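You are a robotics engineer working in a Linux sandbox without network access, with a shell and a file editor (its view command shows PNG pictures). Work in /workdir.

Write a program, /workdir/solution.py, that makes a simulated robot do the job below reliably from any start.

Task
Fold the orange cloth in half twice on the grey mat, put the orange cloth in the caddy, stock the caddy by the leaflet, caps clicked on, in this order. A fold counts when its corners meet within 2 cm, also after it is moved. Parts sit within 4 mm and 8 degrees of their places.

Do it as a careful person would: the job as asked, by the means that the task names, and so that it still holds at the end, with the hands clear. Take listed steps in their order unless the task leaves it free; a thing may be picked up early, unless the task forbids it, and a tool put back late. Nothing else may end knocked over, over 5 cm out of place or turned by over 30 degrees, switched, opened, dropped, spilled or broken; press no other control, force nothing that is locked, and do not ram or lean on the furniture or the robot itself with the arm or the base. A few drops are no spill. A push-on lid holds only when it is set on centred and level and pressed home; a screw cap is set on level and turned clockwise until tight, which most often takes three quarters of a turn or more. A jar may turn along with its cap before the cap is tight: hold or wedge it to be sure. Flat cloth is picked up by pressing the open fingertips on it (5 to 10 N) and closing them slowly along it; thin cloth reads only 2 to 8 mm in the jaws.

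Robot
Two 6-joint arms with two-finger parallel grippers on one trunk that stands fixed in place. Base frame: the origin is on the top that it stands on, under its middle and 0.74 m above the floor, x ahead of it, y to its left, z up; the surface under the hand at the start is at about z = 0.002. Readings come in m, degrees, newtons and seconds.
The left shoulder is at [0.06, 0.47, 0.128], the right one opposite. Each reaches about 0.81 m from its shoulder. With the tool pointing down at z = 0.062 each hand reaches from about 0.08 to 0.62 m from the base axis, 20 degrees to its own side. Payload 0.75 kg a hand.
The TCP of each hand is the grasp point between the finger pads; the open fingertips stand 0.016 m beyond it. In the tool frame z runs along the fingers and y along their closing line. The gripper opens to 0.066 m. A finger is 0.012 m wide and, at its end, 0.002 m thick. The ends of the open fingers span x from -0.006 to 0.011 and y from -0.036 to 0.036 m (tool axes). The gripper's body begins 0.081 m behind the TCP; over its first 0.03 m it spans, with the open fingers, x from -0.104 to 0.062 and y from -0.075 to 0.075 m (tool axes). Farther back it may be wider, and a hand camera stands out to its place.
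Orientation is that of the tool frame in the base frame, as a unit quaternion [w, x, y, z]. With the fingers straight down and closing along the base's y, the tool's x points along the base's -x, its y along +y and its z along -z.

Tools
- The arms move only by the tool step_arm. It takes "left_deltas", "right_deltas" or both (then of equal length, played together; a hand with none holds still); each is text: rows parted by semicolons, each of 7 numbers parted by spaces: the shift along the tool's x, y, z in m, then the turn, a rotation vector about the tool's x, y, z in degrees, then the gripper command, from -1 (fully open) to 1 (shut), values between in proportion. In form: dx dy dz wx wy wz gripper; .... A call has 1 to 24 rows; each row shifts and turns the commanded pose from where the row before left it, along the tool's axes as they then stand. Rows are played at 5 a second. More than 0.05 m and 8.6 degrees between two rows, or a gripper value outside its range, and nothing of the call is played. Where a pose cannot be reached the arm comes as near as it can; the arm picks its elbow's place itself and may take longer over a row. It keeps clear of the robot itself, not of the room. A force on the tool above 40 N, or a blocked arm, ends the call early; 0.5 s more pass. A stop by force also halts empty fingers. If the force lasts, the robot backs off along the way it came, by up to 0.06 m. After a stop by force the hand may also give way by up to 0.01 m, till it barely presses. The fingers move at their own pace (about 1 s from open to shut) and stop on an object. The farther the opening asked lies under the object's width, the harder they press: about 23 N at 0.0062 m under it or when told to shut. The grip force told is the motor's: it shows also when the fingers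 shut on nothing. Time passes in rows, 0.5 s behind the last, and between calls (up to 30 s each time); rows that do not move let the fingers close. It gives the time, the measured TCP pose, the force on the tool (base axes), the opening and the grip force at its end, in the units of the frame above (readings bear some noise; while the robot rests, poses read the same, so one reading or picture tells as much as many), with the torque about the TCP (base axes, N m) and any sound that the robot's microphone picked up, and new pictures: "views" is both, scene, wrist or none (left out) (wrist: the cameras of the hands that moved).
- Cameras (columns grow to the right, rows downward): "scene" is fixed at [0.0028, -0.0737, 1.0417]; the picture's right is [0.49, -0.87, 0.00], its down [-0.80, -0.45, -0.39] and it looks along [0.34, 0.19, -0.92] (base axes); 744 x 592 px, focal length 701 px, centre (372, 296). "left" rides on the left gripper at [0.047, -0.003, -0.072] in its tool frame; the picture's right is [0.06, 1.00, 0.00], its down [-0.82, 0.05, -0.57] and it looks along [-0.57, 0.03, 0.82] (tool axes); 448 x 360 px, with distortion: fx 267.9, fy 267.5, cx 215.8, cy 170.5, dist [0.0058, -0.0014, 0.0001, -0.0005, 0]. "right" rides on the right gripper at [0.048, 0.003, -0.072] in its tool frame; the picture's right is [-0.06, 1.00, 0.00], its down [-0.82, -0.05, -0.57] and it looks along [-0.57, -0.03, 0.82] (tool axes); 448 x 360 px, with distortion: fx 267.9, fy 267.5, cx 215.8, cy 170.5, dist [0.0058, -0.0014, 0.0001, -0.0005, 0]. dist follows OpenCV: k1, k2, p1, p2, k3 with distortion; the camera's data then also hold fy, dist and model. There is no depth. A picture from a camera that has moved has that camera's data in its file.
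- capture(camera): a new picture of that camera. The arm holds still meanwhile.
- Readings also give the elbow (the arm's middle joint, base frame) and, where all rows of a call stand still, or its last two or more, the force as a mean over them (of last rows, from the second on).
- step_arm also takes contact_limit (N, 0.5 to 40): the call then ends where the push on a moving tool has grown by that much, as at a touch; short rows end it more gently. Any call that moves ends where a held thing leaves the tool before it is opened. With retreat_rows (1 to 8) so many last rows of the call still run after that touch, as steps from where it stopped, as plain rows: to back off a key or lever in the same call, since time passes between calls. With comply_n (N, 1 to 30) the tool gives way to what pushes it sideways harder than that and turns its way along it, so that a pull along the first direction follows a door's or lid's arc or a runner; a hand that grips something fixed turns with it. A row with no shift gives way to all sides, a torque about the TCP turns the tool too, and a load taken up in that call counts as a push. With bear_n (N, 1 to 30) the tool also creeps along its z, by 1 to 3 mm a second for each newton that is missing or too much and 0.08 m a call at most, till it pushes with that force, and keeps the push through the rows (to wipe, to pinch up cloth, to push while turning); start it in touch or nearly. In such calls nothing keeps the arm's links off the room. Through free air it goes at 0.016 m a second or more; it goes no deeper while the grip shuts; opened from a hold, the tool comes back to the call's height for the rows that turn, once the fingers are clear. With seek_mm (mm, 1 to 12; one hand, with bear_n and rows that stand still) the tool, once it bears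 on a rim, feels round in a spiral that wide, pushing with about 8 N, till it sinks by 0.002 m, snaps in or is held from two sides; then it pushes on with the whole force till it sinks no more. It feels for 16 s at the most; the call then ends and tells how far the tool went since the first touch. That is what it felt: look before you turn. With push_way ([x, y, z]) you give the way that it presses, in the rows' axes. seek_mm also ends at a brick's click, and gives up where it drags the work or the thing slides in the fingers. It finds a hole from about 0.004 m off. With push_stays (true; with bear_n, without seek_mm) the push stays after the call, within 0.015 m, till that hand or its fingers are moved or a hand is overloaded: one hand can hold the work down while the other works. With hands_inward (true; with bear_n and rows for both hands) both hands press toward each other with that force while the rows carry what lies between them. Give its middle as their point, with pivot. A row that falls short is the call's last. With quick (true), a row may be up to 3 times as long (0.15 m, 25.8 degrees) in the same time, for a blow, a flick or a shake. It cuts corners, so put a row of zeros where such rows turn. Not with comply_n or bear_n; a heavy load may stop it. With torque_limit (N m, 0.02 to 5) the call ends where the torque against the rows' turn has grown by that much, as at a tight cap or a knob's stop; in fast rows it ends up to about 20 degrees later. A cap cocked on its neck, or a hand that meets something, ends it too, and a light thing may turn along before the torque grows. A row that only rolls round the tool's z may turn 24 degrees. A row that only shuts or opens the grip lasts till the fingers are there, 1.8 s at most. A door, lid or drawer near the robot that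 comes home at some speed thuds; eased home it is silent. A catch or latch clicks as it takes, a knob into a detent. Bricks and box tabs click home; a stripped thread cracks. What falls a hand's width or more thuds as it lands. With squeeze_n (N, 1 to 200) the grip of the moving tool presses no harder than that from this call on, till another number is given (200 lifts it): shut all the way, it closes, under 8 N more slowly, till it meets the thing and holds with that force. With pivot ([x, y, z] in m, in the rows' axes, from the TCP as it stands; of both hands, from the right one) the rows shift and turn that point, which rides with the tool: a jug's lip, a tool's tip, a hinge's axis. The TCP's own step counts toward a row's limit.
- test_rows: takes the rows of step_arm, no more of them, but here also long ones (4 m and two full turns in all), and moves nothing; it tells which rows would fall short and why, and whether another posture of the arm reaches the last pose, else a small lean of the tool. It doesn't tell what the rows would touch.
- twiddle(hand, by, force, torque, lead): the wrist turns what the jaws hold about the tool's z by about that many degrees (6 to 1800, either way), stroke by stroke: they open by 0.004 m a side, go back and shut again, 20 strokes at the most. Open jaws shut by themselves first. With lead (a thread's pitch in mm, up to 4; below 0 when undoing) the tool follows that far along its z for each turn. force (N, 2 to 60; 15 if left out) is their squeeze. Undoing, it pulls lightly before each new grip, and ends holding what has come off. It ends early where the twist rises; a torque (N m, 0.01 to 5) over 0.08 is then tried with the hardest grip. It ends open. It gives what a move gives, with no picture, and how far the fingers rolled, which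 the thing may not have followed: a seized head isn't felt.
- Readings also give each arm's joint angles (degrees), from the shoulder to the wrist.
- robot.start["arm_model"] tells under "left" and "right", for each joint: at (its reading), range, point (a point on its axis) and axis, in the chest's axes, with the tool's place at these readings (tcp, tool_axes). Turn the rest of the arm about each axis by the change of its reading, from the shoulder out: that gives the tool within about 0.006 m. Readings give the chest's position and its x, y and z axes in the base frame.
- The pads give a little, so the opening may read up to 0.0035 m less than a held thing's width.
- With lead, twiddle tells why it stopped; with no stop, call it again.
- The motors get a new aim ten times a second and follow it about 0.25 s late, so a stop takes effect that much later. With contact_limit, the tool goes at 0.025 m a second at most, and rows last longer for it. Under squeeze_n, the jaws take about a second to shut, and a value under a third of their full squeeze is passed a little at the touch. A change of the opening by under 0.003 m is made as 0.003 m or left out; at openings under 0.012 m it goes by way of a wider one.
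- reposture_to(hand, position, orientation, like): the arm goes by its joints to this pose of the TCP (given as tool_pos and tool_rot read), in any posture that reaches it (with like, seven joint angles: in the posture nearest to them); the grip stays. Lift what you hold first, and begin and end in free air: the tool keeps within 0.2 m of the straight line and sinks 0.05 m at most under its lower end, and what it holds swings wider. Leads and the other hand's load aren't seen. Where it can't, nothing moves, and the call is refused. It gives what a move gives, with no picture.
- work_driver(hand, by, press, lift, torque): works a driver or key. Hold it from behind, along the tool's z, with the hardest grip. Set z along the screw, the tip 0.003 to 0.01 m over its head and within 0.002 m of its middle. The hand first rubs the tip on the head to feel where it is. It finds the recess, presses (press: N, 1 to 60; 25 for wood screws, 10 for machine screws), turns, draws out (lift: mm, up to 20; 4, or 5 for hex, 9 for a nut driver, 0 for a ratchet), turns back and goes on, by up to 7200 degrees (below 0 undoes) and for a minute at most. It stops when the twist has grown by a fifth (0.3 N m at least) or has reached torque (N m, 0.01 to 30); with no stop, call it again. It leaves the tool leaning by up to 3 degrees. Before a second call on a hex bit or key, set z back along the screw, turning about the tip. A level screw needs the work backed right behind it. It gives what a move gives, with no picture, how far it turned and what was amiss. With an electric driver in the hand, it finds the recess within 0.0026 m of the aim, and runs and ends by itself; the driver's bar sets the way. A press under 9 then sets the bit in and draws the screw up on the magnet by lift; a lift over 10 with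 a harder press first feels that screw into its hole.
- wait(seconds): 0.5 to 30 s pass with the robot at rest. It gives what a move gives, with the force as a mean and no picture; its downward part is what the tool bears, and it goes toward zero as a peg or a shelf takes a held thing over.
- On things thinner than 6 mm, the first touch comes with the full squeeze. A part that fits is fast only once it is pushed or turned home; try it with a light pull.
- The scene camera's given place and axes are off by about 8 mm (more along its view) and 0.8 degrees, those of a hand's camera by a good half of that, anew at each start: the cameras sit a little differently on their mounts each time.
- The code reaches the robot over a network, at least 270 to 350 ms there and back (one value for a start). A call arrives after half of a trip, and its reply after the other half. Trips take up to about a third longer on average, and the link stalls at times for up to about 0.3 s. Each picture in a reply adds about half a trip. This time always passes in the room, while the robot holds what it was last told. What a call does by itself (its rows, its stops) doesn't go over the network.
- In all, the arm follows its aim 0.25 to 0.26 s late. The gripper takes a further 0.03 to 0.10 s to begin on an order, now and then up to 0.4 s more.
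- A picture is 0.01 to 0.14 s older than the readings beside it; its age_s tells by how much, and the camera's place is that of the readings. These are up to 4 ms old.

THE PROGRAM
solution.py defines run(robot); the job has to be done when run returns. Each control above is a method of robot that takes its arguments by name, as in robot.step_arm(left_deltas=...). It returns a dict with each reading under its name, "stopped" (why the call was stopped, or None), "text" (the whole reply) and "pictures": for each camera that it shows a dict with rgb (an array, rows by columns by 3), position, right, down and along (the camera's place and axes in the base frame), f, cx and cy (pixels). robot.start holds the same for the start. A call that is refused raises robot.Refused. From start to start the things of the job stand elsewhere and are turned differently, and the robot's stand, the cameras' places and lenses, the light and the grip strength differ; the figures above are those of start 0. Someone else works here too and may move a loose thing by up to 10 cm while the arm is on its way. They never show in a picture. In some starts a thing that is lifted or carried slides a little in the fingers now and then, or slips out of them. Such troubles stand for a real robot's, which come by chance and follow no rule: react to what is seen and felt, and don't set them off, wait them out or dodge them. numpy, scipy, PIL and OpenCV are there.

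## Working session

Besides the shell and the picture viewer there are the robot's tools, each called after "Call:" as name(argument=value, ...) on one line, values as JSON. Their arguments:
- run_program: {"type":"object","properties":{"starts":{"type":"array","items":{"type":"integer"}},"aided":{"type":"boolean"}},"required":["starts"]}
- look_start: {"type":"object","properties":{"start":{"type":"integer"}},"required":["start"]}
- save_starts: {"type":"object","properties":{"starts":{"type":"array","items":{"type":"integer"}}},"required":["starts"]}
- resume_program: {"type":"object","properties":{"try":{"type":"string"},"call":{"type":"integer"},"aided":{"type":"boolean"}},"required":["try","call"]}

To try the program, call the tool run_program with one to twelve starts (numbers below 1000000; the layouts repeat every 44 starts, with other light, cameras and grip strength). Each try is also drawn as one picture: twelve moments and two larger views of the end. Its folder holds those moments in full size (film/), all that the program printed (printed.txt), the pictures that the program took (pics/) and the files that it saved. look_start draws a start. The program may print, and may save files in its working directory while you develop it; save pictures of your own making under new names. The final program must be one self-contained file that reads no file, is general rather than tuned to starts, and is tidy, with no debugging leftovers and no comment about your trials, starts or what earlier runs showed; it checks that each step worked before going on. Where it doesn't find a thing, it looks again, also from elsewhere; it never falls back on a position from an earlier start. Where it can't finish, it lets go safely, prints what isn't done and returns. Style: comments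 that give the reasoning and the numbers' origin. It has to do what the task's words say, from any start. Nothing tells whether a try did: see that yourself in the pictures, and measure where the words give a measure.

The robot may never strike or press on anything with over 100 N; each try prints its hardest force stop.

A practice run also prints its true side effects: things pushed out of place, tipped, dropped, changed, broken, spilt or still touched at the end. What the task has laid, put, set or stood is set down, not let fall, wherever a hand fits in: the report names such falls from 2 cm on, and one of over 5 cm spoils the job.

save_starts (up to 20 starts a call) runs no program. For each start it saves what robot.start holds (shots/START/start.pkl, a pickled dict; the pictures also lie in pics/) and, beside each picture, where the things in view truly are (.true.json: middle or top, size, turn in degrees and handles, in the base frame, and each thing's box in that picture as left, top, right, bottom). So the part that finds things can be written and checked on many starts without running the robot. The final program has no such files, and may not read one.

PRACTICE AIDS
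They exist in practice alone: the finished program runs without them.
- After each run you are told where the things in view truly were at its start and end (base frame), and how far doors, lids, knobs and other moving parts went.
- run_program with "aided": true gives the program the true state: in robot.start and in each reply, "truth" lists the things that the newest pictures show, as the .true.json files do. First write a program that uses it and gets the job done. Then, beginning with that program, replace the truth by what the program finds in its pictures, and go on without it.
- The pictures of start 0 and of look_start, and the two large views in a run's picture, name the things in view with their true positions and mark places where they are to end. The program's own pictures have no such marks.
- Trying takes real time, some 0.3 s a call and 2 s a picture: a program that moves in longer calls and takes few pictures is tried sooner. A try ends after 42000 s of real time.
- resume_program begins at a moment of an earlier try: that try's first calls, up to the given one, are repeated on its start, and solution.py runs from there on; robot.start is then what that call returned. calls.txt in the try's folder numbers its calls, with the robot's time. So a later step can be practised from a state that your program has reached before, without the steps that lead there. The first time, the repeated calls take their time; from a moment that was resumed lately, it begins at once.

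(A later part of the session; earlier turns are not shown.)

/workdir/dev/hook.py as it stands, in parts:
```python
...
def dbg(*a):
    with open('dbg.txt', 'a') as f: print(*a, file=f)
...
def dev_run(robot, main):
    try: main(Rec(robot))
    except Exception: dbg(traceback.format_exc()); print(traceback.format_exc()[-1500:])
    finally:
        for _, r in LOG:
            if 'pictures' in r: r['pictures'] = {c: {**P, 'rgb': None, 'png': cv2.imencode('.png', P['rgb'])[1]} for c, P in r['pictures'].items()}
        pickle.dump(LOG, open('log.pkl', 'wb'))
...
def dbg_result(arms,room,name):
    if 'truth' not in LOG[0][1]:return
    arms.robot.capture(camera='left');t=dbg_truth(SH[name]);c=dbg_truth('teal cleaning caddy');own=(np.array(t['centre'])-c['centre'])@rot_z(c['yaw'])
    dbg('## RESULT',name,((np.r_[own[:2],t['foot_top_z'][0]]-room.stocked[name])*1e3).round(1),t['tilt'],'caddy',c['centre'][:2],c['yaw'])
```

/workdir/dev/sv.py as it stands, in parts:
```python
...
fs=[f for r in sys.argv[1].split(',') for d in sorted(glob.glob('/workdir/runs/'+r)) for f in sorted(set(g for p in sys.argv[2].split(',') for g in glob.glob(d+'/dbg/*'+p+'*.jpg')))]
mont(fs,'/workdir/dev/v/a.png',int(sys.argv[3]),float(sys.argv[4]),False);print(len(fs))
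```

Call:
run_program(starts=[0,1,2,3,4,5,6,7,8,9], aided=true)

```text
start 0: the program ran to its end; ended at 349 s after 106 calls; force stops 0; side effects: none; picture: runs/023_start0/film.png
truly, at the start (base frame, m): orange cloth middle [0.381, -0.173, 0.019], its own corners [[0.276, -0.209, 0.003], [0.348, -0.218, 0.003], [0.462, -0.253, 0.005], [0.412, -0.032, 0.004]], 42% lying open; grey mat top [0.375, -0.195, 0.002], turned -90.0 degrees; caddy top [0.446, 0.15, 0.004], turned -90.0 degrees; white spray bottle middle [0.246, 0.084, 0.048], turned -31.0 degrees; red air blower middle [0.496, 0.309, 0.059], turned -15.0 degrees; yellow swab tube middle [0.184, 0.092, 0.039], turned -4.0 degrees; green putty pot middle [0.306, 0.296, 0.022], turned 154.0 degrees; blue bottle cap middle [0.372, 0.416, 0.015], turned -125.0 degrees; black tube cap middle [0.277, 0.429, 0.009], turned 158.0 degrees; green pot lid middle [0.203, 0.375, 0.008], turned 68.0 degrees; teal cleaning caddy middle [0.415, 0.15, 0.017], turned -90.0 degrees; leaflet middle [0.644, 0.235, 0.133], turned -90.0 degrees
truly, at the end (base frame, m): orange cloth middle [0.381, -0.173, 0.019], its own corners [[0.276, -0.209, 0.003], [0.348, -0.218, 0.003], [0.462, -0.253, 0.005], [0.412, -0.032, 0.004]], 42% lying open; grey mat top [0.375, -0.195, 0.002], turned -90.0 degrees; caddy top [0.446, 0.15, 0.004], turned -90.0 degrees; white spray bottle middle [0.246, 0.084, 0.048], turned -31.0 degrees; red air blower middle [0.496, 0.309, 0.059], turned -15.0 degrees; yellow swab tube middle [0.184, 0.092, 0.039], turned -4.0 degrees; blue bottle cap middle [0.372, 0.416, 0.015], turned -125.0 degrees; green pot lid middle [0.203, 0.375, 0.008], turned 68.0 degrees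; teal cleaning caddy middle [0.415, 0.15, 0.017], turned -90.0 degrees; yellow data lead middle [0.33, -0.503, 0.002]; red data lead middle [0.233, -0.503, 0.002]; yellow data plug middle [0.306, -0.595, 0.004], turned 90.0 degrees; blue data lead middle [0.427, -0.503, 0.002]; yellow data plug middle [0.354, -0.595, 0.004], turned 90.0 degrees; blue data plug middle [0.403, -0.595, 0.004], turned 90.0 degrees; blue data plug middle [0.451, -0.595, 0.004], turned 90.0 degrees
Traceback (most recent call last):
  File "solution.py", line 1654, in dev_run
    try: main(Rec(robot))
         ~~~~^^^^^^^^^^^^
  File "solution.py", line 1682, in main
    stock(arms,room)
    ~~~~~^^^^^^^^^^^
  File "solution.py", line 1598, in stock
    raise Trouble(f"the {name} is not in its place")
<run_path>.Trouble: the bottle is not in its place

start 1: the program ran to its end; ended at 203 s after 64 calls; force stops 0; side effects: none; picture: runs/023_start1/film.png
truly, at the start (base frame, m): orange cloth middle [0.406, -0.093, 0.021], its own corners [[0.305, -0.051, 0.013], [0.358, -0.102, 0.003], [0.484, -0.205, 0.005], [0.478, 0.008, 0.005]], 36% lying open; caddy top [0.422, 0.25, 0.005], turned 178.0 degrees; white spray bottle middle [0.216, 0.284, 0.048], turned -82.0 degrees; red air blower middle [0.239, 0.215, 0.059], turned -22.0 degrees; yellow swab tube middle [0.275, 0.441, 0.039], turned 132.0 degrees; green putty pot middle [0.213, 0.407, 0.022], turned -35.0 degrees; blue bottle cap middle [0.427, 0.448, 0.015], turned 16.0 degrees; black tube cap middle [0.36, 0.459, 0.009], turned 120.0 degrees; green pot lid middle [0.258, 0.507, 0.008], turned -57.0 degrees; blue data plug middle [0.403, -0.445, 0.004], turned 90.0 degrees; yellow data plug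 middle [0.354, -0.445, 0.004], turned 90.0 degrees; blue data plug middle [0.451, -0.445, 0.004], turned 90.0 degrees; yellow data plug middle [0.306, -0.445, 0.004], turned 90.0 degrees; blue data lead middle [0.427, -0.353, 0.002]; yellow data lead middle [0.33, -0.353, 0.002]; disk test rig middle [0.325, -0.66, 0.056], turned -90.0 degrees
truly, at the end (base frame, m): orange cloth middle [0.406, -0.093, 0.021], its own corners [[0.305, -0.051, 0.013], [0.358, -0.102, 0.003], [0.484, -0.205, 0.005], [0.478, 0.008, 0.005]], 36% lying open; grey mat top [0.375, -0.045, 0.002], turned -90.0 degrees; caddy top [0.422, 0.25, 0.005], turned 178.0 degrees; white spray bottle middle [0.216, 0.284, 0.048], turned -82.0 degrees; red air blower middle [0.239, 0.215, 0.059], turned -22.0 degrees; yellow swab tube middle [0.275, 0.441, 0.039], turned 132.0 degrees; green putty pot middle [0.213, 0.407, 0.022], turned -35.0 degrees; blue bottle cap middle [0.427, 0.448, 0.015], turned 16.0 degrees; black tube cap middle [0.36, 0.459, 0.009], turned 120.0 degrees; green pot lid middle [0.258, 0.507, 0.008], turned -57.0 degrees; yellow data plug middle [0.306, -0.445, 0.004], turned 90.0 degrees; red data plug middle [0.257, -0.445, 0.004], turned 90.0 degrees; yellow data plug middle [0.354, -0.445, 0.004], turned 90.0 degrees; yellow data lead middle [0.33, -0.353, 0.002]; red data lead middle [0.233, -0.353, 0.002]; teal cleaning caddy middle [0.423, 0.281, 0.018], turned 178.0 degrees
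Traceback (most recent call last):
  File "solution.py", line 1654, in dev_run
    try: main(Rec(robot))
         ~~~~^^^^^^^^^^^^
  File "solution.py", line 1682, in main
    stock(arms,room)
    ~~~~~^^^^^^^^^^^
  File "solution.py", line 1598, in stock
    raise Trouble(f"the {name} is not in its place")
<run_path>.Trouble: the bottle is not in its place

start 2: the program ran to its end; ended at 342 s after 150 calls; force stops 0; side effects: caddy paste cap is still touched; picture: runs/023_start2/film.png
truly, at the start (base frame, m): orange cloth middle [0.379, -0.15, 0.021], its own corners [[0.29, -0.101, 0.022], [0.33, -0.17, 0.003], [0.401, -0.257, 0.003], [0.48, -0.06, 0.021]], 28% lying open; grey mat top [0.375, -0.145, 0.002], turned -90.0 degrees; caddy top [0.424, 0.152, 0.005], turned -180.0 degrees; white spray bottle middle [0.282, 0.415, 0.048], turned -4.0 degrees; red air blower middle [0.268, 0.318, 0.059], turned -8.0 degrees; yellow swab tube middle [0.219, 0.145, 0.039], turned -26.0 degrees; green putty pot middle [0.115, 0.179, 0.022], turned -58.0 degrees; blue bottle cap middle [0.449, 0.357, 0.015], turned -175.0 degrees; black tube cap middle [0.487, 0.46, 0.009], turned 41.0 degrees; green pot lid middle [0.197, 0.28, 0.008], turned 8.0 degrees; teal cleaning caddy middle [0.424, 0.183, 0.018], turned -180.0 degrees; leaflet middle [0.643, 0.285, 0.133], turned -90.0 degrees
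truly, at the end (base frame, m): orange cloth middle [0.379, -0.15, 0.021], its own corners [[0.29, -0.101, 0.022], [0.33, -0.17, 0.003], [0.401, -0.257, 0.003], [0.48, -0.06, 0.021]], 28% lying open; grey mat top [0.375, -0.145, 0.002], turned -90.0 degrees; caddy top [0.424, 0.151, 0.005], turned 180.0 degrees; white spray bottle middle [0.495, 0.278, 0.052], turned -35.0 degrees; red air blower middle [0.443, 0.277, 0.063], turned 10.0 degrees; yellow swab tube middle [0.396, 0.277, 0.043], turned 44.0 degrees; green putty pot middle [0.35, 0.276, 0.033], turned 35.0 degrees; blue bottle cap middle [0.495, 0.278, 0.091], turned 86.0 degrees; black tube cap middle [0.396, 0.277, 0.081], turned 74.0 degrees; green pot lid middle [0.357, 0.276, 0.055], turned 64.0 degrees; teal cleaning caddy middle [0.424, 0.183, 0.018], turned 180.0 degrees; yellow data lead middle [0.33, -0.453, 0.002]; red data lead middle [0.233, -0.453, 0.002]; leaflet middle [0.643, 0.285, 0.133], turned -90.0 degrees; yellow data plug middle [0.306, -0.545, 0.004], turned 90.0 degrees; yellow data plug middle [0.354, -0.545, 0.004], turned 90.0 degrees
*place):
                ~~~~~~^^^^^^^^^^^^^^^^^^^^^^^^^^
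  File "solution.py", line 1541, in put_in
    view = look_with(arms, room, load, (at_height(p - toward(yaw) * 0.03, SAFE_Z + 0.01), R))
  File "solution.py", line 1523, in look_with
    (travel if pose[0][2] >= SAFE_Z else Arms.move_all)(arms, {HAND: pose if pose[0][2] >= SAFE_Z else [pose]}, look=True)
    ~~~~~~~~~~~~~~~~~~~~~~~~~~~~~~~~~~~~~~~~~~~~~~~~~~~^^^^^^^^^^^^^^^^^^^^^^^^^^^^^^^^^^^^^^^^^^^^^^^^^^^^^^^^^^^^^^^^^^^
  File "solution.py", line 1011, in travel
    return arms.move_all(routes(goals), look=look)
           ~~~~~~~~~~~~~^^^^^^^^^^^^^^^^^^^^^^^^^^
  File "solution.py", line 751, in move_all
    return self.play({side: t + t[-1:] * rest for side, t in tracks.items()}, look, **options)
           ~~~~~~~~~^^^^^^^^^^^^^^^^^^^^^^^^^^^^^^^^^^^^^^^^^^^^^^^^^^^^^^^^^^^^^^^^^^^^^^^^^^
  File "solution.py", line 713, in play
    self.reply = self.robot.step_arm(**rows, views="wrist" if look and last else "none", **options)
                 ~~~~~~~~~~~~~~~~~~~^^^^^^^^^^^^^^^^^^^^^^^^^^^^^^^^^^^^^^^^^^^^^^^^^^^^^^^^^^^^^^^
  File "solution.py", line 1625, in f
    r = getattr(s.r, name)(**k); d = dict(r); d['_call'] = (name, k); LOG.append((TAG[0], d)); return r
           ~~~~~~~~~~~~^^
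Refused: row 1 steps farther than a row can; nothing moved

start 3: the program ran to its end; ended at 217 s after 85 calls; force stops 0; side effects: caddy blower is still touched; picture: runs/023_start3/film.png
truly, at the start (base frame, m): orange cloth middle [0.403, -0.126, 0.019], its own corners [[0.294, -0.099, 0.003], [0.356, -0.157, 0.003], [0.468, -0.224, 0.005], [0.468, -0.012, 0.004]], 37% lying open; grey mat top [0.375, -0.145, 0.002], turned -90.0 degrees; caddy top [0.446, 0.2, 0.004], turned -90.0 degrees; white spray bottle middle [0.4, 0.433, 0.048], turned 146.0 degrees; red air blower middle [0.142, 0.165, 0.059], turned -32.0 degrees; yellow swab tube middle [0.227, 0.153, 0.039], turned -153.0 degrees; green putty pot middle [0.025, 0.302, 0.022], turned -145.0 degrees; blue bottle cap middle [0.314, 0.337, 0.015], turned 52.0 degrees; black tube cap middle [0.206, 0.402, 0.009], turned -45.0 degrees; green pot lid middle [0.246, 0.295, 0.008], turned -62.0 degrees; teal cleaning caddy middle [0.415, 0.2, 0.017], turned -90.0 degrees; leaflet middle [0.644, 0.285, 0.133], turned -90.0 degrees
truly, at the end (base frame, m): orange cloth middle [0.403, -0.126, 0.019], its own corners [[0.294, -0.099, 0.003], [0.356, -0.157, 0.003], [0.468, -0.224, 0.005], [0.468, -0.012, 0.004]], 37% lying open; grey mat top [0.375, -0.145, 0.002], turned -90.0 degrees; caddy top [0.444, 0.202, 0.004], turned -90.0 degrees; white spray bottle middle [0.317, 0.273, 0.052], turned 116.0 degrees; red air blower middle [0.413, 0.363, 0.284], turned -97.0 degrees; yellow swab tube middle [0.227, 0.153, 0.039], turned -153.0 degrees; green putty pot middle [0.025, 0.302, 0.022], turned -145.0 degrees; blue bottle cap middle [0.317, 0.273, 0.091], turned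 -51.0 degrees; black tube cap middle [0.206, 0.402, 0.009], turned -45.0 degrees; green pot lid middle [0.246, 0.295, 0.008], turned -62.0 degrees; yellow data lead middle [0.33, -0.453, 0.002]; red data lead middle [0.233, -0.453, 0.002]; yellow data plug middle [0.306, -0.545, 0.004], turned 90.0 degrees; red data plug middle [0.257, -0.545, 0.004], turned 90.0 degrees; yellow data plug middle [0.354, -0.545, 0.004], turned 90.0 degrees; leaflet middle [0.644, 0.285, 0.133], turned -90.0 degrees
Traceback (most recent call last):
  File "solution.py", line 1654, in dev_run
    try: main(Rec(robot))
         ~~~~^^^^^^^^^^^^
  File "solution.py", line 1682, in main
    stock(arms,room)
    ~~~~~^^^^^^^^^^^
  File "solution.py", line 1594, in stock
    if load and put_in(arms, room, load, *place):
                ~~~~~~^^^^^^^^^^^^^^^^^^^^^^^^^^
  File "solution.py", line 1545, in put_in
    look_round(arms, room, load.name)
    ~~~~~~~~~~^^^^^^^^^^^^^^^^^^^^^^^
  File "solution.py", line 1422, in look_round
    raise Trouble("the caddy was not found")
<run_path>.Trouble: the caddy was not found

start 4: the program ran to its end; ended at 202 s after 65 calls; force stops 0; side effects: none; picture: runs/023_start4/film.png
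truly, at the start (base frame, m): orange cloth middle [0.421, -0.167, 0.018], its own corners [[0.313, -0.2, 0.003], [0.39, -0.211, 0.003], [0.505, -0.234, 0.003], [0.436, -0.023, 0.004]], 40% lying open; grey mat top [0.375, -0.145, 0.002], turned -90.0 degrees; caddy top [0.446, 0.2, 0.004], turned -90.0 degrees; white spray bottle middle [0.431, 0.341, 0.048], turned -5.0 degrees; red air blower middle [0.281, 0.462, 0.059], turned -89.0 degrees; yellow swab tube middle [0.182, 0.332, 0.039], turned 141.0 degrees; green putty pot middle [0.23, 0.213, 0.022], turned 122.0 degrees; blue bottle cap middle [0.486, 0.443, 0.015], turned 138.0 degrees; black tube cap middle [0.367, 0.422, 0.009], turned -102.0 degrees; green pot lid middle [0.192, 0.132, 0.008], turned 8.0 degrees; teal cleaning caddy middle [0.415, 0.2, 0.017], turned -90.0 degrees; leaflet middle [0.644, 0.285, 0.133], turned -90.0 degrees
truly, at the end (base frame, m): orange cloth middle [0.421, -0.167, 0.018], its own corners [[0.313, -0.2, 0.003], [0.39, -0.211, 0.003], [0.505, -0.234, 0.003], [0.436, -0.023, 0.004]], 40% lying open; caddy top [0.446, 0.2, 0.004], turned -90.0 degrees; white spray bottle middle [0.431, 0.341, 0.048], turned -5.0 degrees; red air blower middle [0.281, 0.462, 0.059], turned -89.0 degrees; yellow swab tube middle [0.182, 0.332, 0.039], turned 141.0 degrees; green putty pot middle [0.23, 0.213, 0.022], turned 122.0 degrees; blue bottle cap middle [0.486, 0.443, 0.015], turned 138.0 degrees; black tube cap middle [0.367, 0.422, 0.009], turned -102.0 degrees; green pot lid middle [0.192, 0.132, 0.008], turned 8.0 degrees; teal cleaning caddy middle [0.415, 0.2, 0.017], turned -90.0 degrees; leaflet middle [0.644, 0.285, 0.133], turned -90.0 degrees; red data lead middle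 [0.233, -0.453, 0.002]; yellow data lead middle [0.33, -0.453, 0.002]; red data plug middle [0.257, -0.545, 0.004], turned 90.0 degrees; yellow data plug middle [0.306, -0.545, 0.004], turned 90.0 degrees; red data plug middle [0.209, -0.545, 0.004], turned 90.0 degrees
Traceback (most recent call last):
  File "solution.py", line 1654, in dev_run
    try: main(Rec(robot))
         ~~~~^^^^^^^^^^^^
  File "solution.py", line 1682, in main
    stock(arms,room)
    ~~~~~^^^^^^^^^^^
  File "solution.py", line 1598, in stock
    raise Trouble(f"the {name} is not in its place")
<run_path>.Trouble: the bottle is not in its place

start 5: the program ran to its end; ended at 304 s after 114 calls; force stops 0; side effects: caddy bottle cap is still touched; picture: runs/023_start5/film.png
truly, at the start (base frame, m): orange cloth middle [0.409, -0.186, 0.019], its own corners [[0.304, -0.223, 0.003], [0.385, -0.245, 0.003], [0.477, -0.261, 0.003], [0.405, -0.045, 0.004]], 36% lying open; grey mat top [0.375, -0.195, 0.002], turned -90.0 degrees; caddy top [0.446, 0.15, 0.004], turned -90.0 degrees; white spray bottle middle [0.244, 0.242, 0.048], turned 36.0 degrees; red air blower middle [0.126, 0.255, 0.059], turned 9.0 degrees; yellow swab tube middle [0.368, 0.372, 0.039], turned 106.0 degrees; green putty pot middle [0.124, -0.021, 0.022], turned -134.0 degrees; blue bottle cap middle [0.388, 0.309, 0.015], turned 91.0 degrees; black tube cap middle [0.239, 0.339, 0.009], turned 135.0 degrees; green pot lid middle [0.335, 0.313, 0.008], turned 176.0 degrees; teal cleaning caddy middle [0.415, 0.15, 0.017], turned -90.0 degrees; leaflet middle [0.644, 0.235, 0.133], turned -90.0 degrees
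truly, at the end (base frame, m): orange cloth middle [0.409, -0.186, 0.019], its own corners [[0.304, -0.223, 0.003], [0.385, -0.245, 0.003], [0.477, -0.261, 0.003], [0.405, -0.045, 0.004]], 36% lying open; grey mat top [0.375, -0.195, 0.002], turned -90.0 degrees; caddy top [0.445, 0.151, 0.004], turned -90.0 degrees; white spray bottle middle [0.323, 0.216, 0.053], turned 43.0 degrees; red air blower middle [0.126, 0.255, 0.059], turned 9.0 degrees; yellow swab tube middle [0.368, 0.372, 0.039], turned 106.0 degrees; green putty pot middle [0.124, -0.021, 0.022], turned -134.0 degrees; blue bottle cap middle [0.327, 0.213, 0.119], turned 91.0 degrees; black tube cap middle [0.239, 0.339, 0.009], turned 135.0 degrees; green pot lid middle [0.335, 0.313, 0.008], turned 176.0 degrees; teal cleaning caddy middle [0.414, 0.15, 0.017], turned -90.0 degrees; yellow data lead middle [0.33, -0.503, 0.002]; red data lead middle [0.233, -0.503, 0.002]; yellow data plug middle [0.306, -0.595, 0.004], turned 90.0 degrees; red data plug middle [0.257, -0.595, 0.004], turned 90.0 degrees; blue data lead middle [0.427, -0.503, 0.002]
*place):
                ~~~~~~^^^^^^^^^^^^^^^^^^^^^^^^^^
  File "solution.py", line 1541, in put_in
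    view = look_with(arms, room, load, (at_height(p - toward(yaw) * 0.03, SAFE_Z + 0.01), R))
  File "solution.py", line 1523, in look_with
    (travel if pose[0][2] >= SAFE_Z else Arms.move_all)(arms, {HAND: pose if pose[0][2] >= SAFE_Z else [pose]}, look=True)
    ~~~~~~~~~~~~~~~~~~~~~~~~~~~~~~~~~~~~~~~~~~~~~~~~~~~^^^^^^^^^^^^^^^^^^^^^^^^^^^^^^^^^^^^^^^^^^^^^^^^^^^^^^^^^^^^^^^^^^^
  File "solution.py", line 1011, in travel
    return arms.move_all(routes(goals), look=look)
           ~~~~~~~~~~~~~^^^^^^^^^^^^^^^^^^^^^^^^^^
  File "solution.py", line 751, in move_all
    return self.play({side: t + t[-1:] * rest for side, t in tracks.items()}, look, **options)
           ~~~~~~~~~^^^^^^^^^^^^^^^^^^^^^^^^^^^^^^^^^^^^^^^^^^^^^^^^^^^^^^^^^^^^^^^^^^^^^^^^^^
  File "solution.py", line 713, in play
    self.reply = self.robot.step_arm(**rows, views="wrist" if look and last else "none", **options)
                 ~~~~~~~~~~~~~~~~~~~^^^^^^^^^^^^^^^^^^^^^^^^^^^^^^^^^^^^^^^^^^^^^^^^^^^^^^^^^^^^^^^
  File "solution.py", line 1625, in f
    r = getattr(s.r, name)(**k); d = dict(r); d['_call'] = (name, k); LOG.append((TAG[0], d)); return r
           ~~~~~~~~~~~~^^
Refused: row 1 steps farther than a row can; nothing moved

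start 6: the program ran to its end; ended at 400 s after 140 calls; force stops 1, the hardest at 45 N; side effects: caddy swabs is still touched; picture: runs/023_start6/film.png
truly, at the start (base frame, m): orange cloth middle [0.42, -0.181, 0.022], its own corners [[0.317, -0.161, 0.005], [0.371, -0.217, 0.003], [0.516, -0.263, 0.003], [0.473, -0.078, 0.012]], 29% lying open; grey mat top [0.375, -0.145, 0.002], turned -90.0 degrees; caddy top [0.446, 0.2, 0.004], turned -90.0 degrees; white spray bottle middle [0.336, 0.458, 0.048], turned -20.0 degrees; red air blower middle [0.099, 0.003, 0.059], turned 16.0 degrees; yellow swab tube middle [0.244, 0.17, 0.039], turned -6.0 degrees; green putty pot middle [0.26, 0.397, 0.022], turned -80.0 degrees; blue bottle cap middle [0.395, 0.348, 0.015], turned -147.0 degrees; black tube cap middle [0.32, 0.375, 0.009], turned 156.0 degrees; green pot lid middle [0.157, 0.254, 0.008], turned 107.0 degrees; teal cleaning caddy middle [0.415, 0.2, 0.017], turned -90.0 degrees; leaflet middle [0.644, 0.285, 0.133], turned -90.0 degrees
truly, at the end (base frame, m): orange cloth middle [0.42, -0.181, 0.022], its own corners [[0.317, -0.161, 0.005], [0.371, -0.217, 0.003], [0.516, -0.263, 0.003], [0.473, -0.078, 0.012]], 29% lying open; caddy top [0.445, 0.219, 0.004], turned -92.0 degrees; white spray bottle middle [0.322, 0.293, 0.052], turned -52.0 degrees; red air blower middle [0.321, 0.241, 0.063], turned -4.0 degrees; yellow swab tube middle [0.245, 0.302, 0.27], turned -99.0 degrees; green putty pot middle [0.26, 0.397, 0.022], turned -80.0 degrees; blue bottle cap middle [0.322, 0.293, 0.091], turned -108.0 degrees; black tube cap middle [0.32, 0.375, 0.009], turned 156.0 degrees; green pot lid middle [0.157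, 0.254, 0.008], turned 107.0 degrees; yellow data lead middle [0.33, -0.453, 0.002]; red data lead middle [0.233, -0.453, 0.002]; yellow data plug middle [0.306, -0.545, 0.004], turned 90.0 degrees; red data plug middle [0.257, -0.545, 0.004], turned 90.0 degrees; yellow data plug middle [0.354, -0.545, 0.004], turned 90.0 degrees; blue data lead middle [0.427, -0.453, 0.002]; teal cleaning caddy middle [0.414, 0.22, 0.017], turned -92.0 degrees
Traceback (most recent call last):
  File "solution.py", line 1654, in dev_run
    try: main(Rec(robot))
         ~~~~^^^^^^^^^^^^
  File "solution.py", line 1682, in main
    stock(arms,room)
    ~~~~~^^^^^^^^^^^
  File "solution.py", line 1594, in stock
    if load and put_in(arms, room, load, *place):
                ~~~~~~^^^^^^^^^^^^^^^^^^^^^^^^^^
  File "solution.py", line 1584, in put_in
    raise Trouble(f"the {load.name} does not go in")
<run_path>.Trouble: the tube does not go in

start 7: the program ran to its end; ended at 242 s after 98 calls; force stops 0; side effects: caddy is still touched; caddy swabs is still touched; picture: runs/023_start7/film.png
truly, at the start (base frame, m): orange cloth middle [0.429, -0.137, 0.02], its own corners [[0.321, -0.098, 0.007], [0.382, -0.161, 0.003], [0.505, -0.222, 0.003], [0.495, -0.025, 0.004]], 34% lying open; grey mat top [0.375, -0.195, 0.002], turned -90.0 degrees; caddy top [0.446, 0.15, 0.004], turned -90.0 degrees; white spray bottle middle [0.321, 0.346, 0.048], turned 127.0 degrees; red air blower middle [0.127, 0.036, 0.059], turned -154.0 degrees; yellow swab tube middle [0.129, 0.275, 0.039], turned 77.0 degrees; green putty pot middle [0.221, 0.163, 0.022], turned 175.0 degrees; blue bottle cap middle [0.509, 0.346, 0.015], turned 110.0 degrees; black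 tube cap middle [0.422, 0.383, 0.009], turned -136.0 degrees; green pot lid middle [0.205, 0.223, 0.008], turned -173.0 degrees; teal cleaning caddy middle [0.415, 0.15, 0.017], turned -90.0 degrees; leaflet middle [0.644, 0.235, 0.133], turned -90.0 degrees
truly, at the end (base frame, m): orange cloth middle [0.429, -0.137, 0.02], its own corners [[0.321, -0.098, 0.007], [0.382, -0.161, 0.003], [0.505, -0.222, 0.003], [0.495, -0.025, 0.004]], 34% lying open; grey mat top [0.375, -0.195, 0.002], turned -90.0 degrees; caddy top [0.446, 0.16, 0.004], turned -92.0 degrees; white spray bottle middle [0.323, 0.234, 0.052], turned 108.0 degrees; red air blower middle [0.321, 0.183, 0.063], turned 177.0 degrees; yellow swab tube middle [0.32, 0.112, 0.038], turned -162.0 degrees; green putty pot middle [0.221, 0.163, 0.022], turned 175.0 degrees; blue bottle cap middle [0.323, 0.234, 0.091], turned -122.0 degrees; black tube cap middle [0.422, 0.383, 0.009], turned -136.0 degrees; green pot lid middle [0.205, 0.223, 0.008], turned -173.0 degrees; teal cleaning caddy middle [0.415, 0.161, 0.017], turned -92.0 degrees; yellow data lead middle [0.33, -0.503, 0.002]; red data lead middle [0.233, -0.503, 0.002]; yellow data plug middle [0.306, -0.595, 0.004], turned 90.0 degrees; blue data lead middle [0.427, -0.503, 0.002]; yellow data plug middle [0.354, -0.595, 0.004], turned 90.0 degrees
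*place):
                ~~~~~~^^^^^^^^^^^^^^^^^^^^^^^^^^
  File "solution.py", line 1541, in put_in
    view = look_with(arms, room, load, (at_height(p - toward(yaw) * 0.03, SAFE_Z + 0.01), R))
  File "solution.py", line 1523, in look_with
    (travel if pose[0][2] >= SAFE_Z else Arms.move_all)(arms, {HAND: pose if pose[0][2] >= SAFE_Z else [pose]}, look=True)
    ~~~~~~~~~~~~~~~~~~~~~~~~~~~~~~~~~~~~~~~~~~~~~~~~~~~^^^^^^^^^^^^^^^^^^^^^^^^^^^^^^^^^^^^^^^^^^^^^^^^^^^^^^^^^^^^^^^^^^^
  File "solution.py", line 1011, in travel
    return arms.move_all(routes(goals), look=look)
           ~~~~~~~~~~~~~^^^^^^^^^^^^^^^^^^^^^^^^^^
  File "solution.py", line 751, in move_all
    return self.play({side: t + t[-1:] * rest for side, t in tracks.items()}, look, **options)
           ~~~~~~~~~^^^^^^^^^^^^^^^^^^^^^^^^^^^^^^^^^^^^^^^^^^^^^^^^^^^^^^^^^^^^^^^^^^^^^^^^^^
  File "solution.py", line 713, in play
    self.reply = self.robot.step_arm(**rows, views="wrist" if look and last else "none", **options)
                 ~~~~~~~~~~~~~~~~~~~^^^^^^^^^^^^^^^^^^^^^^^^^^^^^^^^^^^^^^^^^^^^^^^^^^^^^^^^^^^^^^^
  File "solution.py", line 1625, in f
    r = getattr(s.r, name)(**k); d = dict(r); d['_call'] = (name, k); LOG.append((TAG[0], d)); return r
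           ~~~~~~~~~~~~^^
Refused: row 1 steps farther than a row can; nothing moved

start 8: the program ran to its end; ended at 220 s after 82 calls; force stops 0; side effects: caddy bottle cap is still touched; picture: runs/023_start8/film.png
truly, at the start (base frame, m): orange cloth middle [0.424, -0.127, 0.02], its own corners [[0.327, -0.078, 0.004], [0.379, -0.151, 0.003], [0.483, -0.235, 0.007], [0.49, -0.015, 0.004]], 37% lying open; grey mat top [0.375, -0.095, 0.002], turned -90.0 degrees; caddy top [0.446, 0.25, 0.004], turned -90.0 degrees; white spray bottle middle [0.117, 0.15, 0.048], turned 85.0 degrees; red air blower middle [0.337, 0.418, 0.059], turned -103.0 degrees; yellow swab tube middle [0.229, 0.344, 0.039], turned -78.0 degrees; green putty pot middle [0.199, 0.255, 0.022], turned 10.0 degrees; blue bottle cap middle [0.462, 0.497, 0.015], turned -143.0 degrees; black tube cap middle [0.47, 0.409, 0.009], turned 55.0 degrees; green pot lid middle [0.038, 0.28, 0.008], turned 52.0 degrees; teal cleaning caddy middle [0.415, 0.25, 0.017], turned -90.0 degrees; leaflet middle [0.644, 0.335, 0.133], turned -90.0 degrees
truly, at the end (base frame, m): orange cloth middle [0.424, -0.127, 0.02], its own corners [[0.327, -0.078, 0.004], [0.379, -0.151, 0.003], [0.483, -0.235, 0.007], [0.49, -0.015, 0.004]], 37% lying open; caddy top [0.444, 0.251, 0.004], turned -90.0 degrees; white spray bottle middle [0.32, 0.32, 0.052], turned 135.0 degrees; red air blower middle [0.337, 0.418, 0.059], turned -103.0 degrees; yellow swab tube middle [0.229, 0.344, 0.039], turned -78.0 degrees; green putty pot middle [0.199, 0.255, 0.022], turned 10.0 degrees; blue bottle cap middle [0.336, 0.311, 0.101], turned -149.0 degrees; black tube cap middle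 [0.47, 0.409, 0.009], turned 55.0 degrees; green pot lid middle [0.038, 0.28, 0.008], turned 52.0 degrees; teal cleaning caddy middle [0.413, 0.251, 0.017], turned -90.0 degrees; red data plug middle [0.257, -0.495, 0.004], turned 90.0 degrees; yellow data plug middle [0.306, -0.495, 0.004], turned 90.0 degrees; red data lead middle [0.233, -0.403, 0.002]; yellow data lead middle [0.33, -0.403, 0.002]; yellow data plug middle [0.354, -0.495, 0.004], turned 90.0 degrees; blue data plug middle [0.403, -0.495, 0.004], turned 90.0 degrees
*place):
                ~~~~~~^^^^^^^^^^^^^^^^^^^^^^^^^^
  File "solution.py", line 1541, in put_in
    view = look_with(arms, room, load, (at_height(p - toward(yaw) * 0.03, SAFE_Z + 0.01), R))
  File "solution.py", line 1523, in look_with
    (travel if pose[0][2] >= SAFE_Z else Arms.move_all)(arms, {HAND: pose if pose[0][2] >= SAFE_Z else [pose]}, look=True)
    ~~~~~~~~~~~~~~~~~~~~~~~~~~~~~~~~~~~~~~~~~~~~~~~~~~~^^^^^^^^^^^^^^^^^^^^^^^^^^^^^^^^^^^^^^^^^^^^^^^^^^^^^^^^^^^^^^^^^^^
  File "solution.py", line 1011, in travel
    return arms.move_all(routes(goals), look=look)
           ~~~~~~~~~~~~~^^^^^^^^^^^^^^^^^^^^^^^^^^
  File "solution.py", line 751, in move_all
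    return self.play({side: t + t[-1:] * rest for side, t in tracks.items()}, look, **options)
           ~~~~~~~~~^^^^^^^^^^^^^^^^^^^^^^^^^^^^^^^^^^^^^^^^^^^^^^^^^^^^^^^^^^^^^^^^^^^^^^^^^^
  File "solution.py", line 713, in play
    self.reply = self.robot.step_arm(**rows, views="wrist" if look and last else "none", **options)
                 ~~~~~~~~~~~~~~~~~~~^^^^^^^^^^^^^^^^^^^^^^^^^^^^^^^^^^^^^^^^^^^^^^^^^^^^^^^^^^^^^^^
  File "solution.py", line 1625, in f
    r = getattr(s.r, name)(**k); d = dict(r); d['_call'] = (name, k); LOG.append((TAG[0], d)); return r
           ~~~~~~~~~~~~^^
Refused: row 1 steps farther than a row can; nothing moved

start 9: the program ran to its end; ended at 294 s after 102 calls; force stops 0; side effects: caddy bottle cap is still touched; picture: runs/023_start9/film.png
truly, at the start (base frame, m): orange cloth middle [0.41, -0.216, 0.02], its own corners [[0.303, -0.185, 0.003], [0.367, -0.243, 0.003], [0.485, -0.309, 0.005], [0.464, -0.093, 0.004]], 38% lying open; grey mat top [0.375, -0.145, 0.002], turned -90.0 degrees; caddy top [0.446, 0.2, 0.004], turned -90.0 degrees; white spray bottle middle [0.407, 0.355, 0.048], turned -136.0 degrees; red air blower middle [0.173, 0.272, 0.059], turned 99.0 degrees; yellow swab tube middle [0.353, 0.356, 0.039], turned -154.0 degrees; green putty pot middle [0.201, 0.131, 0.022], turned -79.0 degrees; blue bottle cap middle [0.465, 0.422, 0.015], turned 58.0 degrees; black tube cap middle [0.233, 0.351, 0.009], turned -37.0 degrees; green pot lid middle [0.399, 0.429, 0.008], turned 110.0 degrees; teal cleaning caddy middle [0.415, 0.2, 0.017], turned -90.0 degrees; leaflet middle [0.65, 0.283, 0.133], turned -90.0 degrees
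truly, at the end (base frame, m): orange cloth middle [0.41, -0.216, 0.02], its own corners [[0.303, -0.185, 0.003], [0.367, -0.243, 0.003], [0.485, -0.309, 0.005], [0.464, -0.093, 0.004]], 38% lying open; caddy top [0.441, 0.205, 0.004], turned -90.0 degrees; white spray bottle middle [0.246, 0.299, 0.224], turned 53.0 degrees; red air blower middle [0.173, 0.272, 0.059], turned 99.0 degrees; yellow swab tube middle [0.353, 0.356, 0.039], turned -154.0 degrees; green putty pot middle [0.201, 0.131, 0.022], turned -79.0 degrees; blue bottle cap middle [0.245, 0.299, 0.263], turned -115.0 degrees; black tube cap middle [0.233, 0.351, 0.009], turned -37.0 degrees; green pot lid middle [0.399, 0.429, 0.008], turned 110.0 degrees; red data lead middle [0.233, -0.453, 0.002]; yellow data lead middle [0.33, -0.453, 0.002]; red data plug middle [0.257, -0.545, 0.004], turned 90.0 degrees; yellow data plug middle [0.306, -0.545, 0.004], turned 90.0 degrees; red data plug middle [0.209, -0.545, 0.004], turned 90.0 degrees; yellow data plug middle [0.354, -0.545, 0.004], turned 90.0 degrees; blue data lead middle [0.427, -0.453, 0.002]
Traceback (most recent call last):
  File "solution.py", line 1654, in dev_run
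    try: main(Rec(robot))
         ~~~~^^^^^^^^^^^^
  File "solution.py", line 1682, in main
    stock(arms,room)
    ~~~~~^^^^^^^^^^^
  File "solution.py", line 1594, in stock
    if load and put_in(arms, room, load, *place):
                ~~~~~~^^^^^^^^^^^^^^^^^^^^^^^^^^
  File "solution.py", line 1584, in put_in
    raise Trouble(f"the {load.name} does not go in")
<run_path>.Trouble: the blue cap does not go in
```

```bash
cd /workdir; for d in runs/023*; do echo $d; grep -h 'RESULT\|LOST\|Trouble\|Error\|^{' $d/dbg.txt | sed 's/## RESULT//; s/caddy.*//' | cut -c1-200 | tr '\n' '|'; echo; done
```

```text
runs/023_start0
## LOST bottle pick None|{'name': 'white spray bottle', 'centre': [0.246, 0.084, 0.048], 'size': [0.032, 0.032, 0.096], 'yaw': -31.0, 'tilt': 0, 'foot_top_z': [0.0, 0.096]}|## LOST bottle pick None|{'name': 'white spray bottle', 'centre': [0.246, 0.084, 0.048], 'size': [0.032, 0.032, 0.096], 'yaw': -31.0, 'tilt': 0, 'foot_top_z': [0.0, 0.096]}|## LOST bottle pick None|{'name': 'white spray bottle', 'centre': [0.246, 0.084, 0.048], 'size': [0.032, 0.032, 0.096], 'yaw': -31.0, 'tilt': 0, 'foot_top_z': [0.0, 0.096]}|## LOST bottle pick None|{'name': 'white spray bottle', 'centre': [0.246, 0.084, 0.048], 'size': [0.032, 0.032, 0.096], 'yaw': -31.0, 'tilt': 0, 'foot_top_z': [0.0, 0.096]}|## LOST bottle pick None|{'name': 'white spray bottle', 'centre': [0.246, 0.084, 0.048], 'size': [0.032, 0.032, 0.096], 'yaw': -31.0, 'tilt': 0, 'foot_top_z': [0.0, 0.096]}|    raise Trouble(f"the {name} is not in its place")|<run_path>.Trouble: the bottle is not in its place|
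runs/023_start1
## LOST bottle pick None|{'name': 'white spray bottle', 'centre': [0.216, 0.284, 0.048], 'size': [0.032, 0.032, 0.096], 'yaw': -82.0, 'tilt': 0, 'foot_top_z': [0.0, 0.096]}|## LOST bottle pick None|{'name': 'white spray bottle', 'centre': [0.216, 0.284, 0.048], 'size': [0.032, 0.032, 0.096], 'yaw': -82.0, 'tilt': 0, 'foot_top_z': [0.0, 0.096]}|## LOST bottle pick None|{'name': 'white spray bottle', 'centre': [0.216, 0.284, 0.048], 'size': [0.032, 0.032, 0.096], 'yaw': -82.0, 'tilt': 0, 'foot_top_z': [0.0, 0.096]}|## LOST bottle pick None|{'name': 'white spray bottle', 'centre': [0.216, 0.284, 0.048], 'size': [0.032, 0.032, 0.096], 'yaw': -82.0, 'tilt': 0, 'foot_top_z': [0.0, 0.096]}|## LOST bottle pick None|{'name': 'white spray bottle', 'centre': [0.216, 0.284, 0.048], 'size': [0.032, 0.032, 0.096], 'yaw': -82.0, 'tilt': 0, 'foot_top_z': [0.0, 0.096]}|    raise Trouble(f"the {name} is not in its place")|<run_path>.Trouble: the bottle is not in its place|
runs/023_start2
 bottle [ 2.2 -2.   0. ] 0 | blue cap [ 0.2 -2.  -1.5] 0 | blower [ 1.2 -1.   0. ] 0 | tube [-0.4  0.5  0. ] 0 | black cap [-0.4 -0.5 -0. ] 0 | pot [ 3.3  1.  -2. ] 45 |
runs/023_start3
 bottle [ 0.3 -1.   0. ] 0 | blue cap [-0.8 -2.  -1.5] 0 |    raise Trouble("the |<run_path>.Trouble: the |
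runs/023_start4
## LOST bottle pick None|{'name': 'white spray bottle', 'centre': [0.431, 0.341, 0.048], 'size': [0.032, 0.032, 0.096], 'yaw': -5.0, 'tilt': 0, 'foot_top_z': [0.0, 0.096]}|## LOST bottle pick None|{'name': 'white spray bottle', 'centre': [0.431, 0.341, 0.048], 'size': [0.032, 0.032, 0.096], 'yaw': -5.0, 'tilt': 0, 'foot_top_z': [0.0, 0.096]}|## LOST bottle pick None|{'name': 'white spray bottle', 'centre': [0.431, 0.341, 0.048], 'size': [0.032, 0.032, 0.096], 'yaw': -5.0, 'tilt': 0, 'foot_top_z': [0.0, 0.096]}|## LOST bottle pick None|{'name': 'white spray bottle', 'centre': [0.431, 0.341, 0.048], 'size': [0.032, 0.032, 0.096], 'yaw': -5.0, 'tilt': 0, 'foot_top_z': [0.0, 0.096]}|## LOST bottle pick None|{'name': 'white spray bottle', 'centre': [0.431, 0.341, 0.048], 'size': [0.032, 0.032, 0.096], 'yaw': -5.0, 'tilt': 0, 'foot_top_z': [0.0, 0.096]}|    raise Trouble(f"the {name} is not in its place")|<run_path>.Trouble: the bottle is not in its place|
runs/023_start5
## LOST bottle pick None|{'name': 'white spray bottle', 'centre': [0.244, 0.242, 0.048], 'size': [0.032, 0.032, 0.096], 'yaw': 36.0, 'tilt': 0, 'foot_top_z': [0.0, 0.096]}|## LOST bottle pick None|{'name': 'white spray bottle', 'centre': [0.244, 0.242, 0.048], 'size': [0.032, 0.032, 0.096], 'yaw': 36.0, 'tilt': 0, 'foot_top_z': [0.0, 0.096]}|## LOST bottle pick None|{'name': 'white spray bottle', 'centre': [0.244, 0.242, 0.048], 'size': [0.032, 0.032, 0.096], 'yaw': 36.0, 'tilt': 0, 'foot_top_z': [0.0, 0.096]}|## LOST bottle pick None|{'name': 'white spray bottle', 'centre': [0.244, 0.242, 0.048], 'size': [0.032, 0.032, 0.096], 'yaw': 36.0, 'tilt': 0, 'foot_top_z': [0.0, 0.096]}| bottle [-1.8 -1.   0. ] 0 |
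runs/023_start6
## LOST bottle pick None|{'name': 'white spray bottle', 'centre': [0.336, 0.458, 0.048], 'size': [0.032, 0.032, 0.096], 'yaw': -20.0, 'tilt': 0, 'foot_top_z': [0.0, 0.096]}| bottle [-0.8  0.   0. ] 0 | blue cap [ 0.3  0.  -1.5] 0 | blower [1.3 1.  0. ] 0 |    raise Trouble(f"the {load.name} does not go in")|<run_path>.Trouble: the tube does not go in|
runs/023_start7
 bottle [-1.8 -1.   0. ] 0 | blue cap [-1.8  0.  -1.5] 0 | blower [-0.8  0.   0. ] 0 |
runs/023_start8
 bottle [-0.8 -1.   0. ] 0 |
runs/023_start9
 bottle [-0.8  0.   0. ] 0 |    raise Trouble(f"the {load.name} does not go in")|<run_path>.Trouble: the blue cap does not go in|
```

```bash
cd /workdir; sed -i 's/; print(traceback.format_exc()\[-1500:\])/; print(traceback.format_exc().split("\\n")[-2][-120:])/' dev/hook.py; cat > dev/d.sh <<'E'
#!/bin/bash
# d.sh run from to
sed -n "/^## $2/,/^## ${3:-zzz}/p" /workdir/runs/$1/dbg.txt | grep -v '^ *[0-9]* *[0-9]* [lr] n\|^saved\|^  \|^Traceback' | sed 's/  */ /g; s/\[ /[/g; s/ \]/]/g; s/ None \[\]//' | cut -c1-${W:-130}
E
chmod +x dev/d.sh; for s in 0 1 4; do dev/d.sh 023_start$s bottle | grep 'seen\|over' | head -2|tr '\n' ' '; echo; done; dev/d.sh 023_start2 pot | head -16; dev/d.sh 023_start3 blower | head -14;  dev/d.sh 023_start7 tube | head -14; dev/d.sh 023_start8 'blue cap' | head -14; dev/d.sh 023_start9 'blue cap' | head -20
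```

```text
seen bottle None seen bottle None 
seen bottle None seen bottle None 
seen bottle None seen bottle None 
## pot
seen pot [2.9 -0.2 0.]
over pot [0.4 0.6 -0.3] [0.95 0.95]
grip pot 0.0326 22.2 [0.4 0. 39.3]
caddy [0.9 0.3 -0. 0. 0. 0.2] [39 0] 5 5
slid pot [-4. -0.7 -2.6 1.7 -11.6 -0.] [-0.6 0.7 -0.5 -2. -1.6 0.]
caddy [-0.6 -0.2 -0. -0. -0. -0.1] [11 11] 7 8
slid pot [-4. -0.7 -2.6 1.7 -11.6 -0.] [4.3 0.6 4.1 -2.1 13.1 0.]
at pot [0.4 0.4 23.7] [0.0, 0.0, 2.2]
at pot [0.3 -0.2 12.1] [0.0, -0.8, 1.8]
at pot [0.3 -1.5 3.9] [-5.2, 2.2, 17.6]
## RESULT pot [3.3 1. -2.] 45 caddy [0.424, 0.182] 180.0
## lid
seen lid [1.3 -2. 0.]
over lid [-0.2 0.2 -0.5] [0.95 0.95]
grip lid 0.0349 33.2 [2.9 -0. 20.]
## blower
seen blower [2.4 -1.6 0.]
over blower [-0.7 0.9 0.3] [0.84 0.87]
grip blower 0.0426 8.0 [2. -0. 45.6]
caddy [0.8 0.3 0. 0. 0. 0.3] [23 0] 4 4
caddy [0. -0.1 -0. 0. -0. 0.3] [135 42] 40 122
<run_path>.Trouble: the caddy was not found

## tube
seen tube [3.7 -0.5 0.]
over tube [-0.2 0.2 0.] [0.94 0.69]
grip tube 0.0239 13.0 [1.6 0. 53.3]
caddy [-1.9 0.2 -0. 0. 0. -0.1] [13 24] 13 13
slid tube [-1.9 -0.2 2.1 0.6 -7.9 -0.] [-0.8 0.9 -14.5 0.8 10.8 -0.]
caddy [0. 1.1 -0. -0. -0. -0.] [7 11] 11 11
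slid tube [-1.9 -0.2 2.1 0.6 -7.9 -0.] [1.4 0.4 -21.5 0.7 19.2 -0.1]
at tube [-1. -1.1 24.3] [0.4, -5.2, 12.3]
at tube [-0.6 -1. 15.] [0.2, -5.2, 14.9]
at tube [-0.7 -1. 5.9] [-2.8, -3.2, 22.5]
Refused: row 1 steps farther than a row can; nothing moved

## blue cap
seen blue cap [-0.6 -0.1 0.]
over blue cap [-0.6 0. -0.] [0.84 0.95]
grip blue cap 0.0232 33.2 [2.5 0. 22.]
caddy [0.2 -0. -0. -0. 0. -0.3] [30 19] 16 16
slid blue cap [-3. -0.6 3.9 0.4 -0.7 -0.] [2.3 0.9 -2.8 -0.3 0.1 -0.]
caddy [-0.4 -0.3 0. 0. -0. -0.1] [36 35] 16 16
slid blue cap [-3. -0.6 3.9 0.4 -0.7 -0.] [2.4 0.9 -3.3 -0.5 -0.6 0.]
at blue cap [0.2 0. 26.3] [1.0, -0.8, 6.6]
at blue cap [5.5 -1.5 12.6] [1.3, -2.0, 15.0]
caddy [-1.5 1.5 -0. 0. 0. 0.2] [36 24] 17 17
slid blue cap [-3. -0.6 3.9 0.4 -0.7 -0.] [2.9 1.1 3.3 0.1 -3.1 0.]
caddy [-0.7 0.3 -0. -0. 0. -0.1] [42 24] 16 16
slid blue cap [-3. -0.6 3.9 0.4 -0.7 -0.] [5. 1.3 0. 0.2 -5.7 0.]
## blue cap
seen blue cap [0.8 0.5 0.]
over blue cap [-0.4 -0.2 0.1] [0.88 0.95]
grip blue cap 0.0231 33.3 [1.4 0. 22.4]
caddy [-2.4 4.2 -0.1 0. 0. 0.1] [43 6] 15 15
slid blue cap [-1.7 -0.4 3.1 0.4 -0.1 -0.] [-8.4 0.8 6. -1.5 -7.3 0.]
caddy [-1.3 0.7 -0. 0. 0. -0.2] [42 9] 13 13
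slid blue cap [-1.7 -0.4 3.1 0.4 -0.1 -0.] [-5.7 0.1 4.1 -1.5 -4.9 0.]
at blue cap [-0.2 0.8 26.1] [3.3, -2.9, 1.3]
at blue cap [1. -1.8 8.2] [1.5, -2.3, 8.6]
at blue cap [-0.5 -1.1 2.4] [0.1, -1.2, 15.3]
at blue cap [-1.7 0.2 -1.9] [0.8, -1.9, 15.8]
at blue cap [-3. 1.3 -2.8] [-0.4, 0.2, 21.0]
at blue cap [-4.3 2.1 -7.] [0.2, -0.9, 20.5]
caddy [-0.6 0.8 -0. 0. 0. 0.3] [40 1] 11 11
slid blue cap [-1.7 -0.4 3.1 0.4 -0.1 -0.] [-6.2 0.6 2.1 -2.3 -7.4 0.]
caddy [-1.3 0.4 -0. 0. 0. -0.2] [42 8] 13 13
slid blue cap [-1.7 -0.4 3.1 0.4 -0.1 -0.] [-7.1 1.2 -0.1 -3.1 -14.3 0.2]
at blue cap [1.1 -0.1 27.9] [1.0, -0.7, 2.7]
at blue cap [4.8 -3.3 12.7] [4.7, -1.9, 18.8]
```

```bash
cd /workdir; cat > dev/pv.py <<'E'
"""pv.py run:pattern[:n] ... -> montage cropped to the middle"""
import sys,glob,cv2,numpy as np
ims=[]
for a in sys.argv[1:]:
    r,p,*n=a.split(':');fs=sorted(glob.glob(f'/workdir/runs/{r}/dbg/*{p}*.jpg'))
    if n:fs=eval('fs[%s]'%n[0].replace('-',':',1) if not n[0].startswith('-') else 'fs[%s:]'%n[0])
    for f in fs:
        im=cv2.imread(f);c=cv2.resize(im[:560,230:670],None,fx=.5,fy=.5,interpolation=cv2.INTER_AREA);cv2.putText(c,f.split('/')[-3][-2:].strip('t')+':'+f.split('/')[-1][:3],(3,270),0,.6,(0,255,255),2);ims.append(c)
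k=min(6,len(ims));ims+=[ims[0]*0]*(-len(ims)%k)
cv2.imwrite('/workdir/dev/v/a.png',np.vstack([np.hstack(ims[i:i+k]) for i in range(0,len(ims),k)]))
E
python3 dev/pv.py 023_start2:heldpot:0-3 023_start7:heldtube:0-3 023_start8:heldblue:0-3 023_start9:heldblue:0-3 023_start3:heldblo:0-1 023_start6:heldtube:0-3 023_start2:heldblack:0-2
```

```text
(no output)
```

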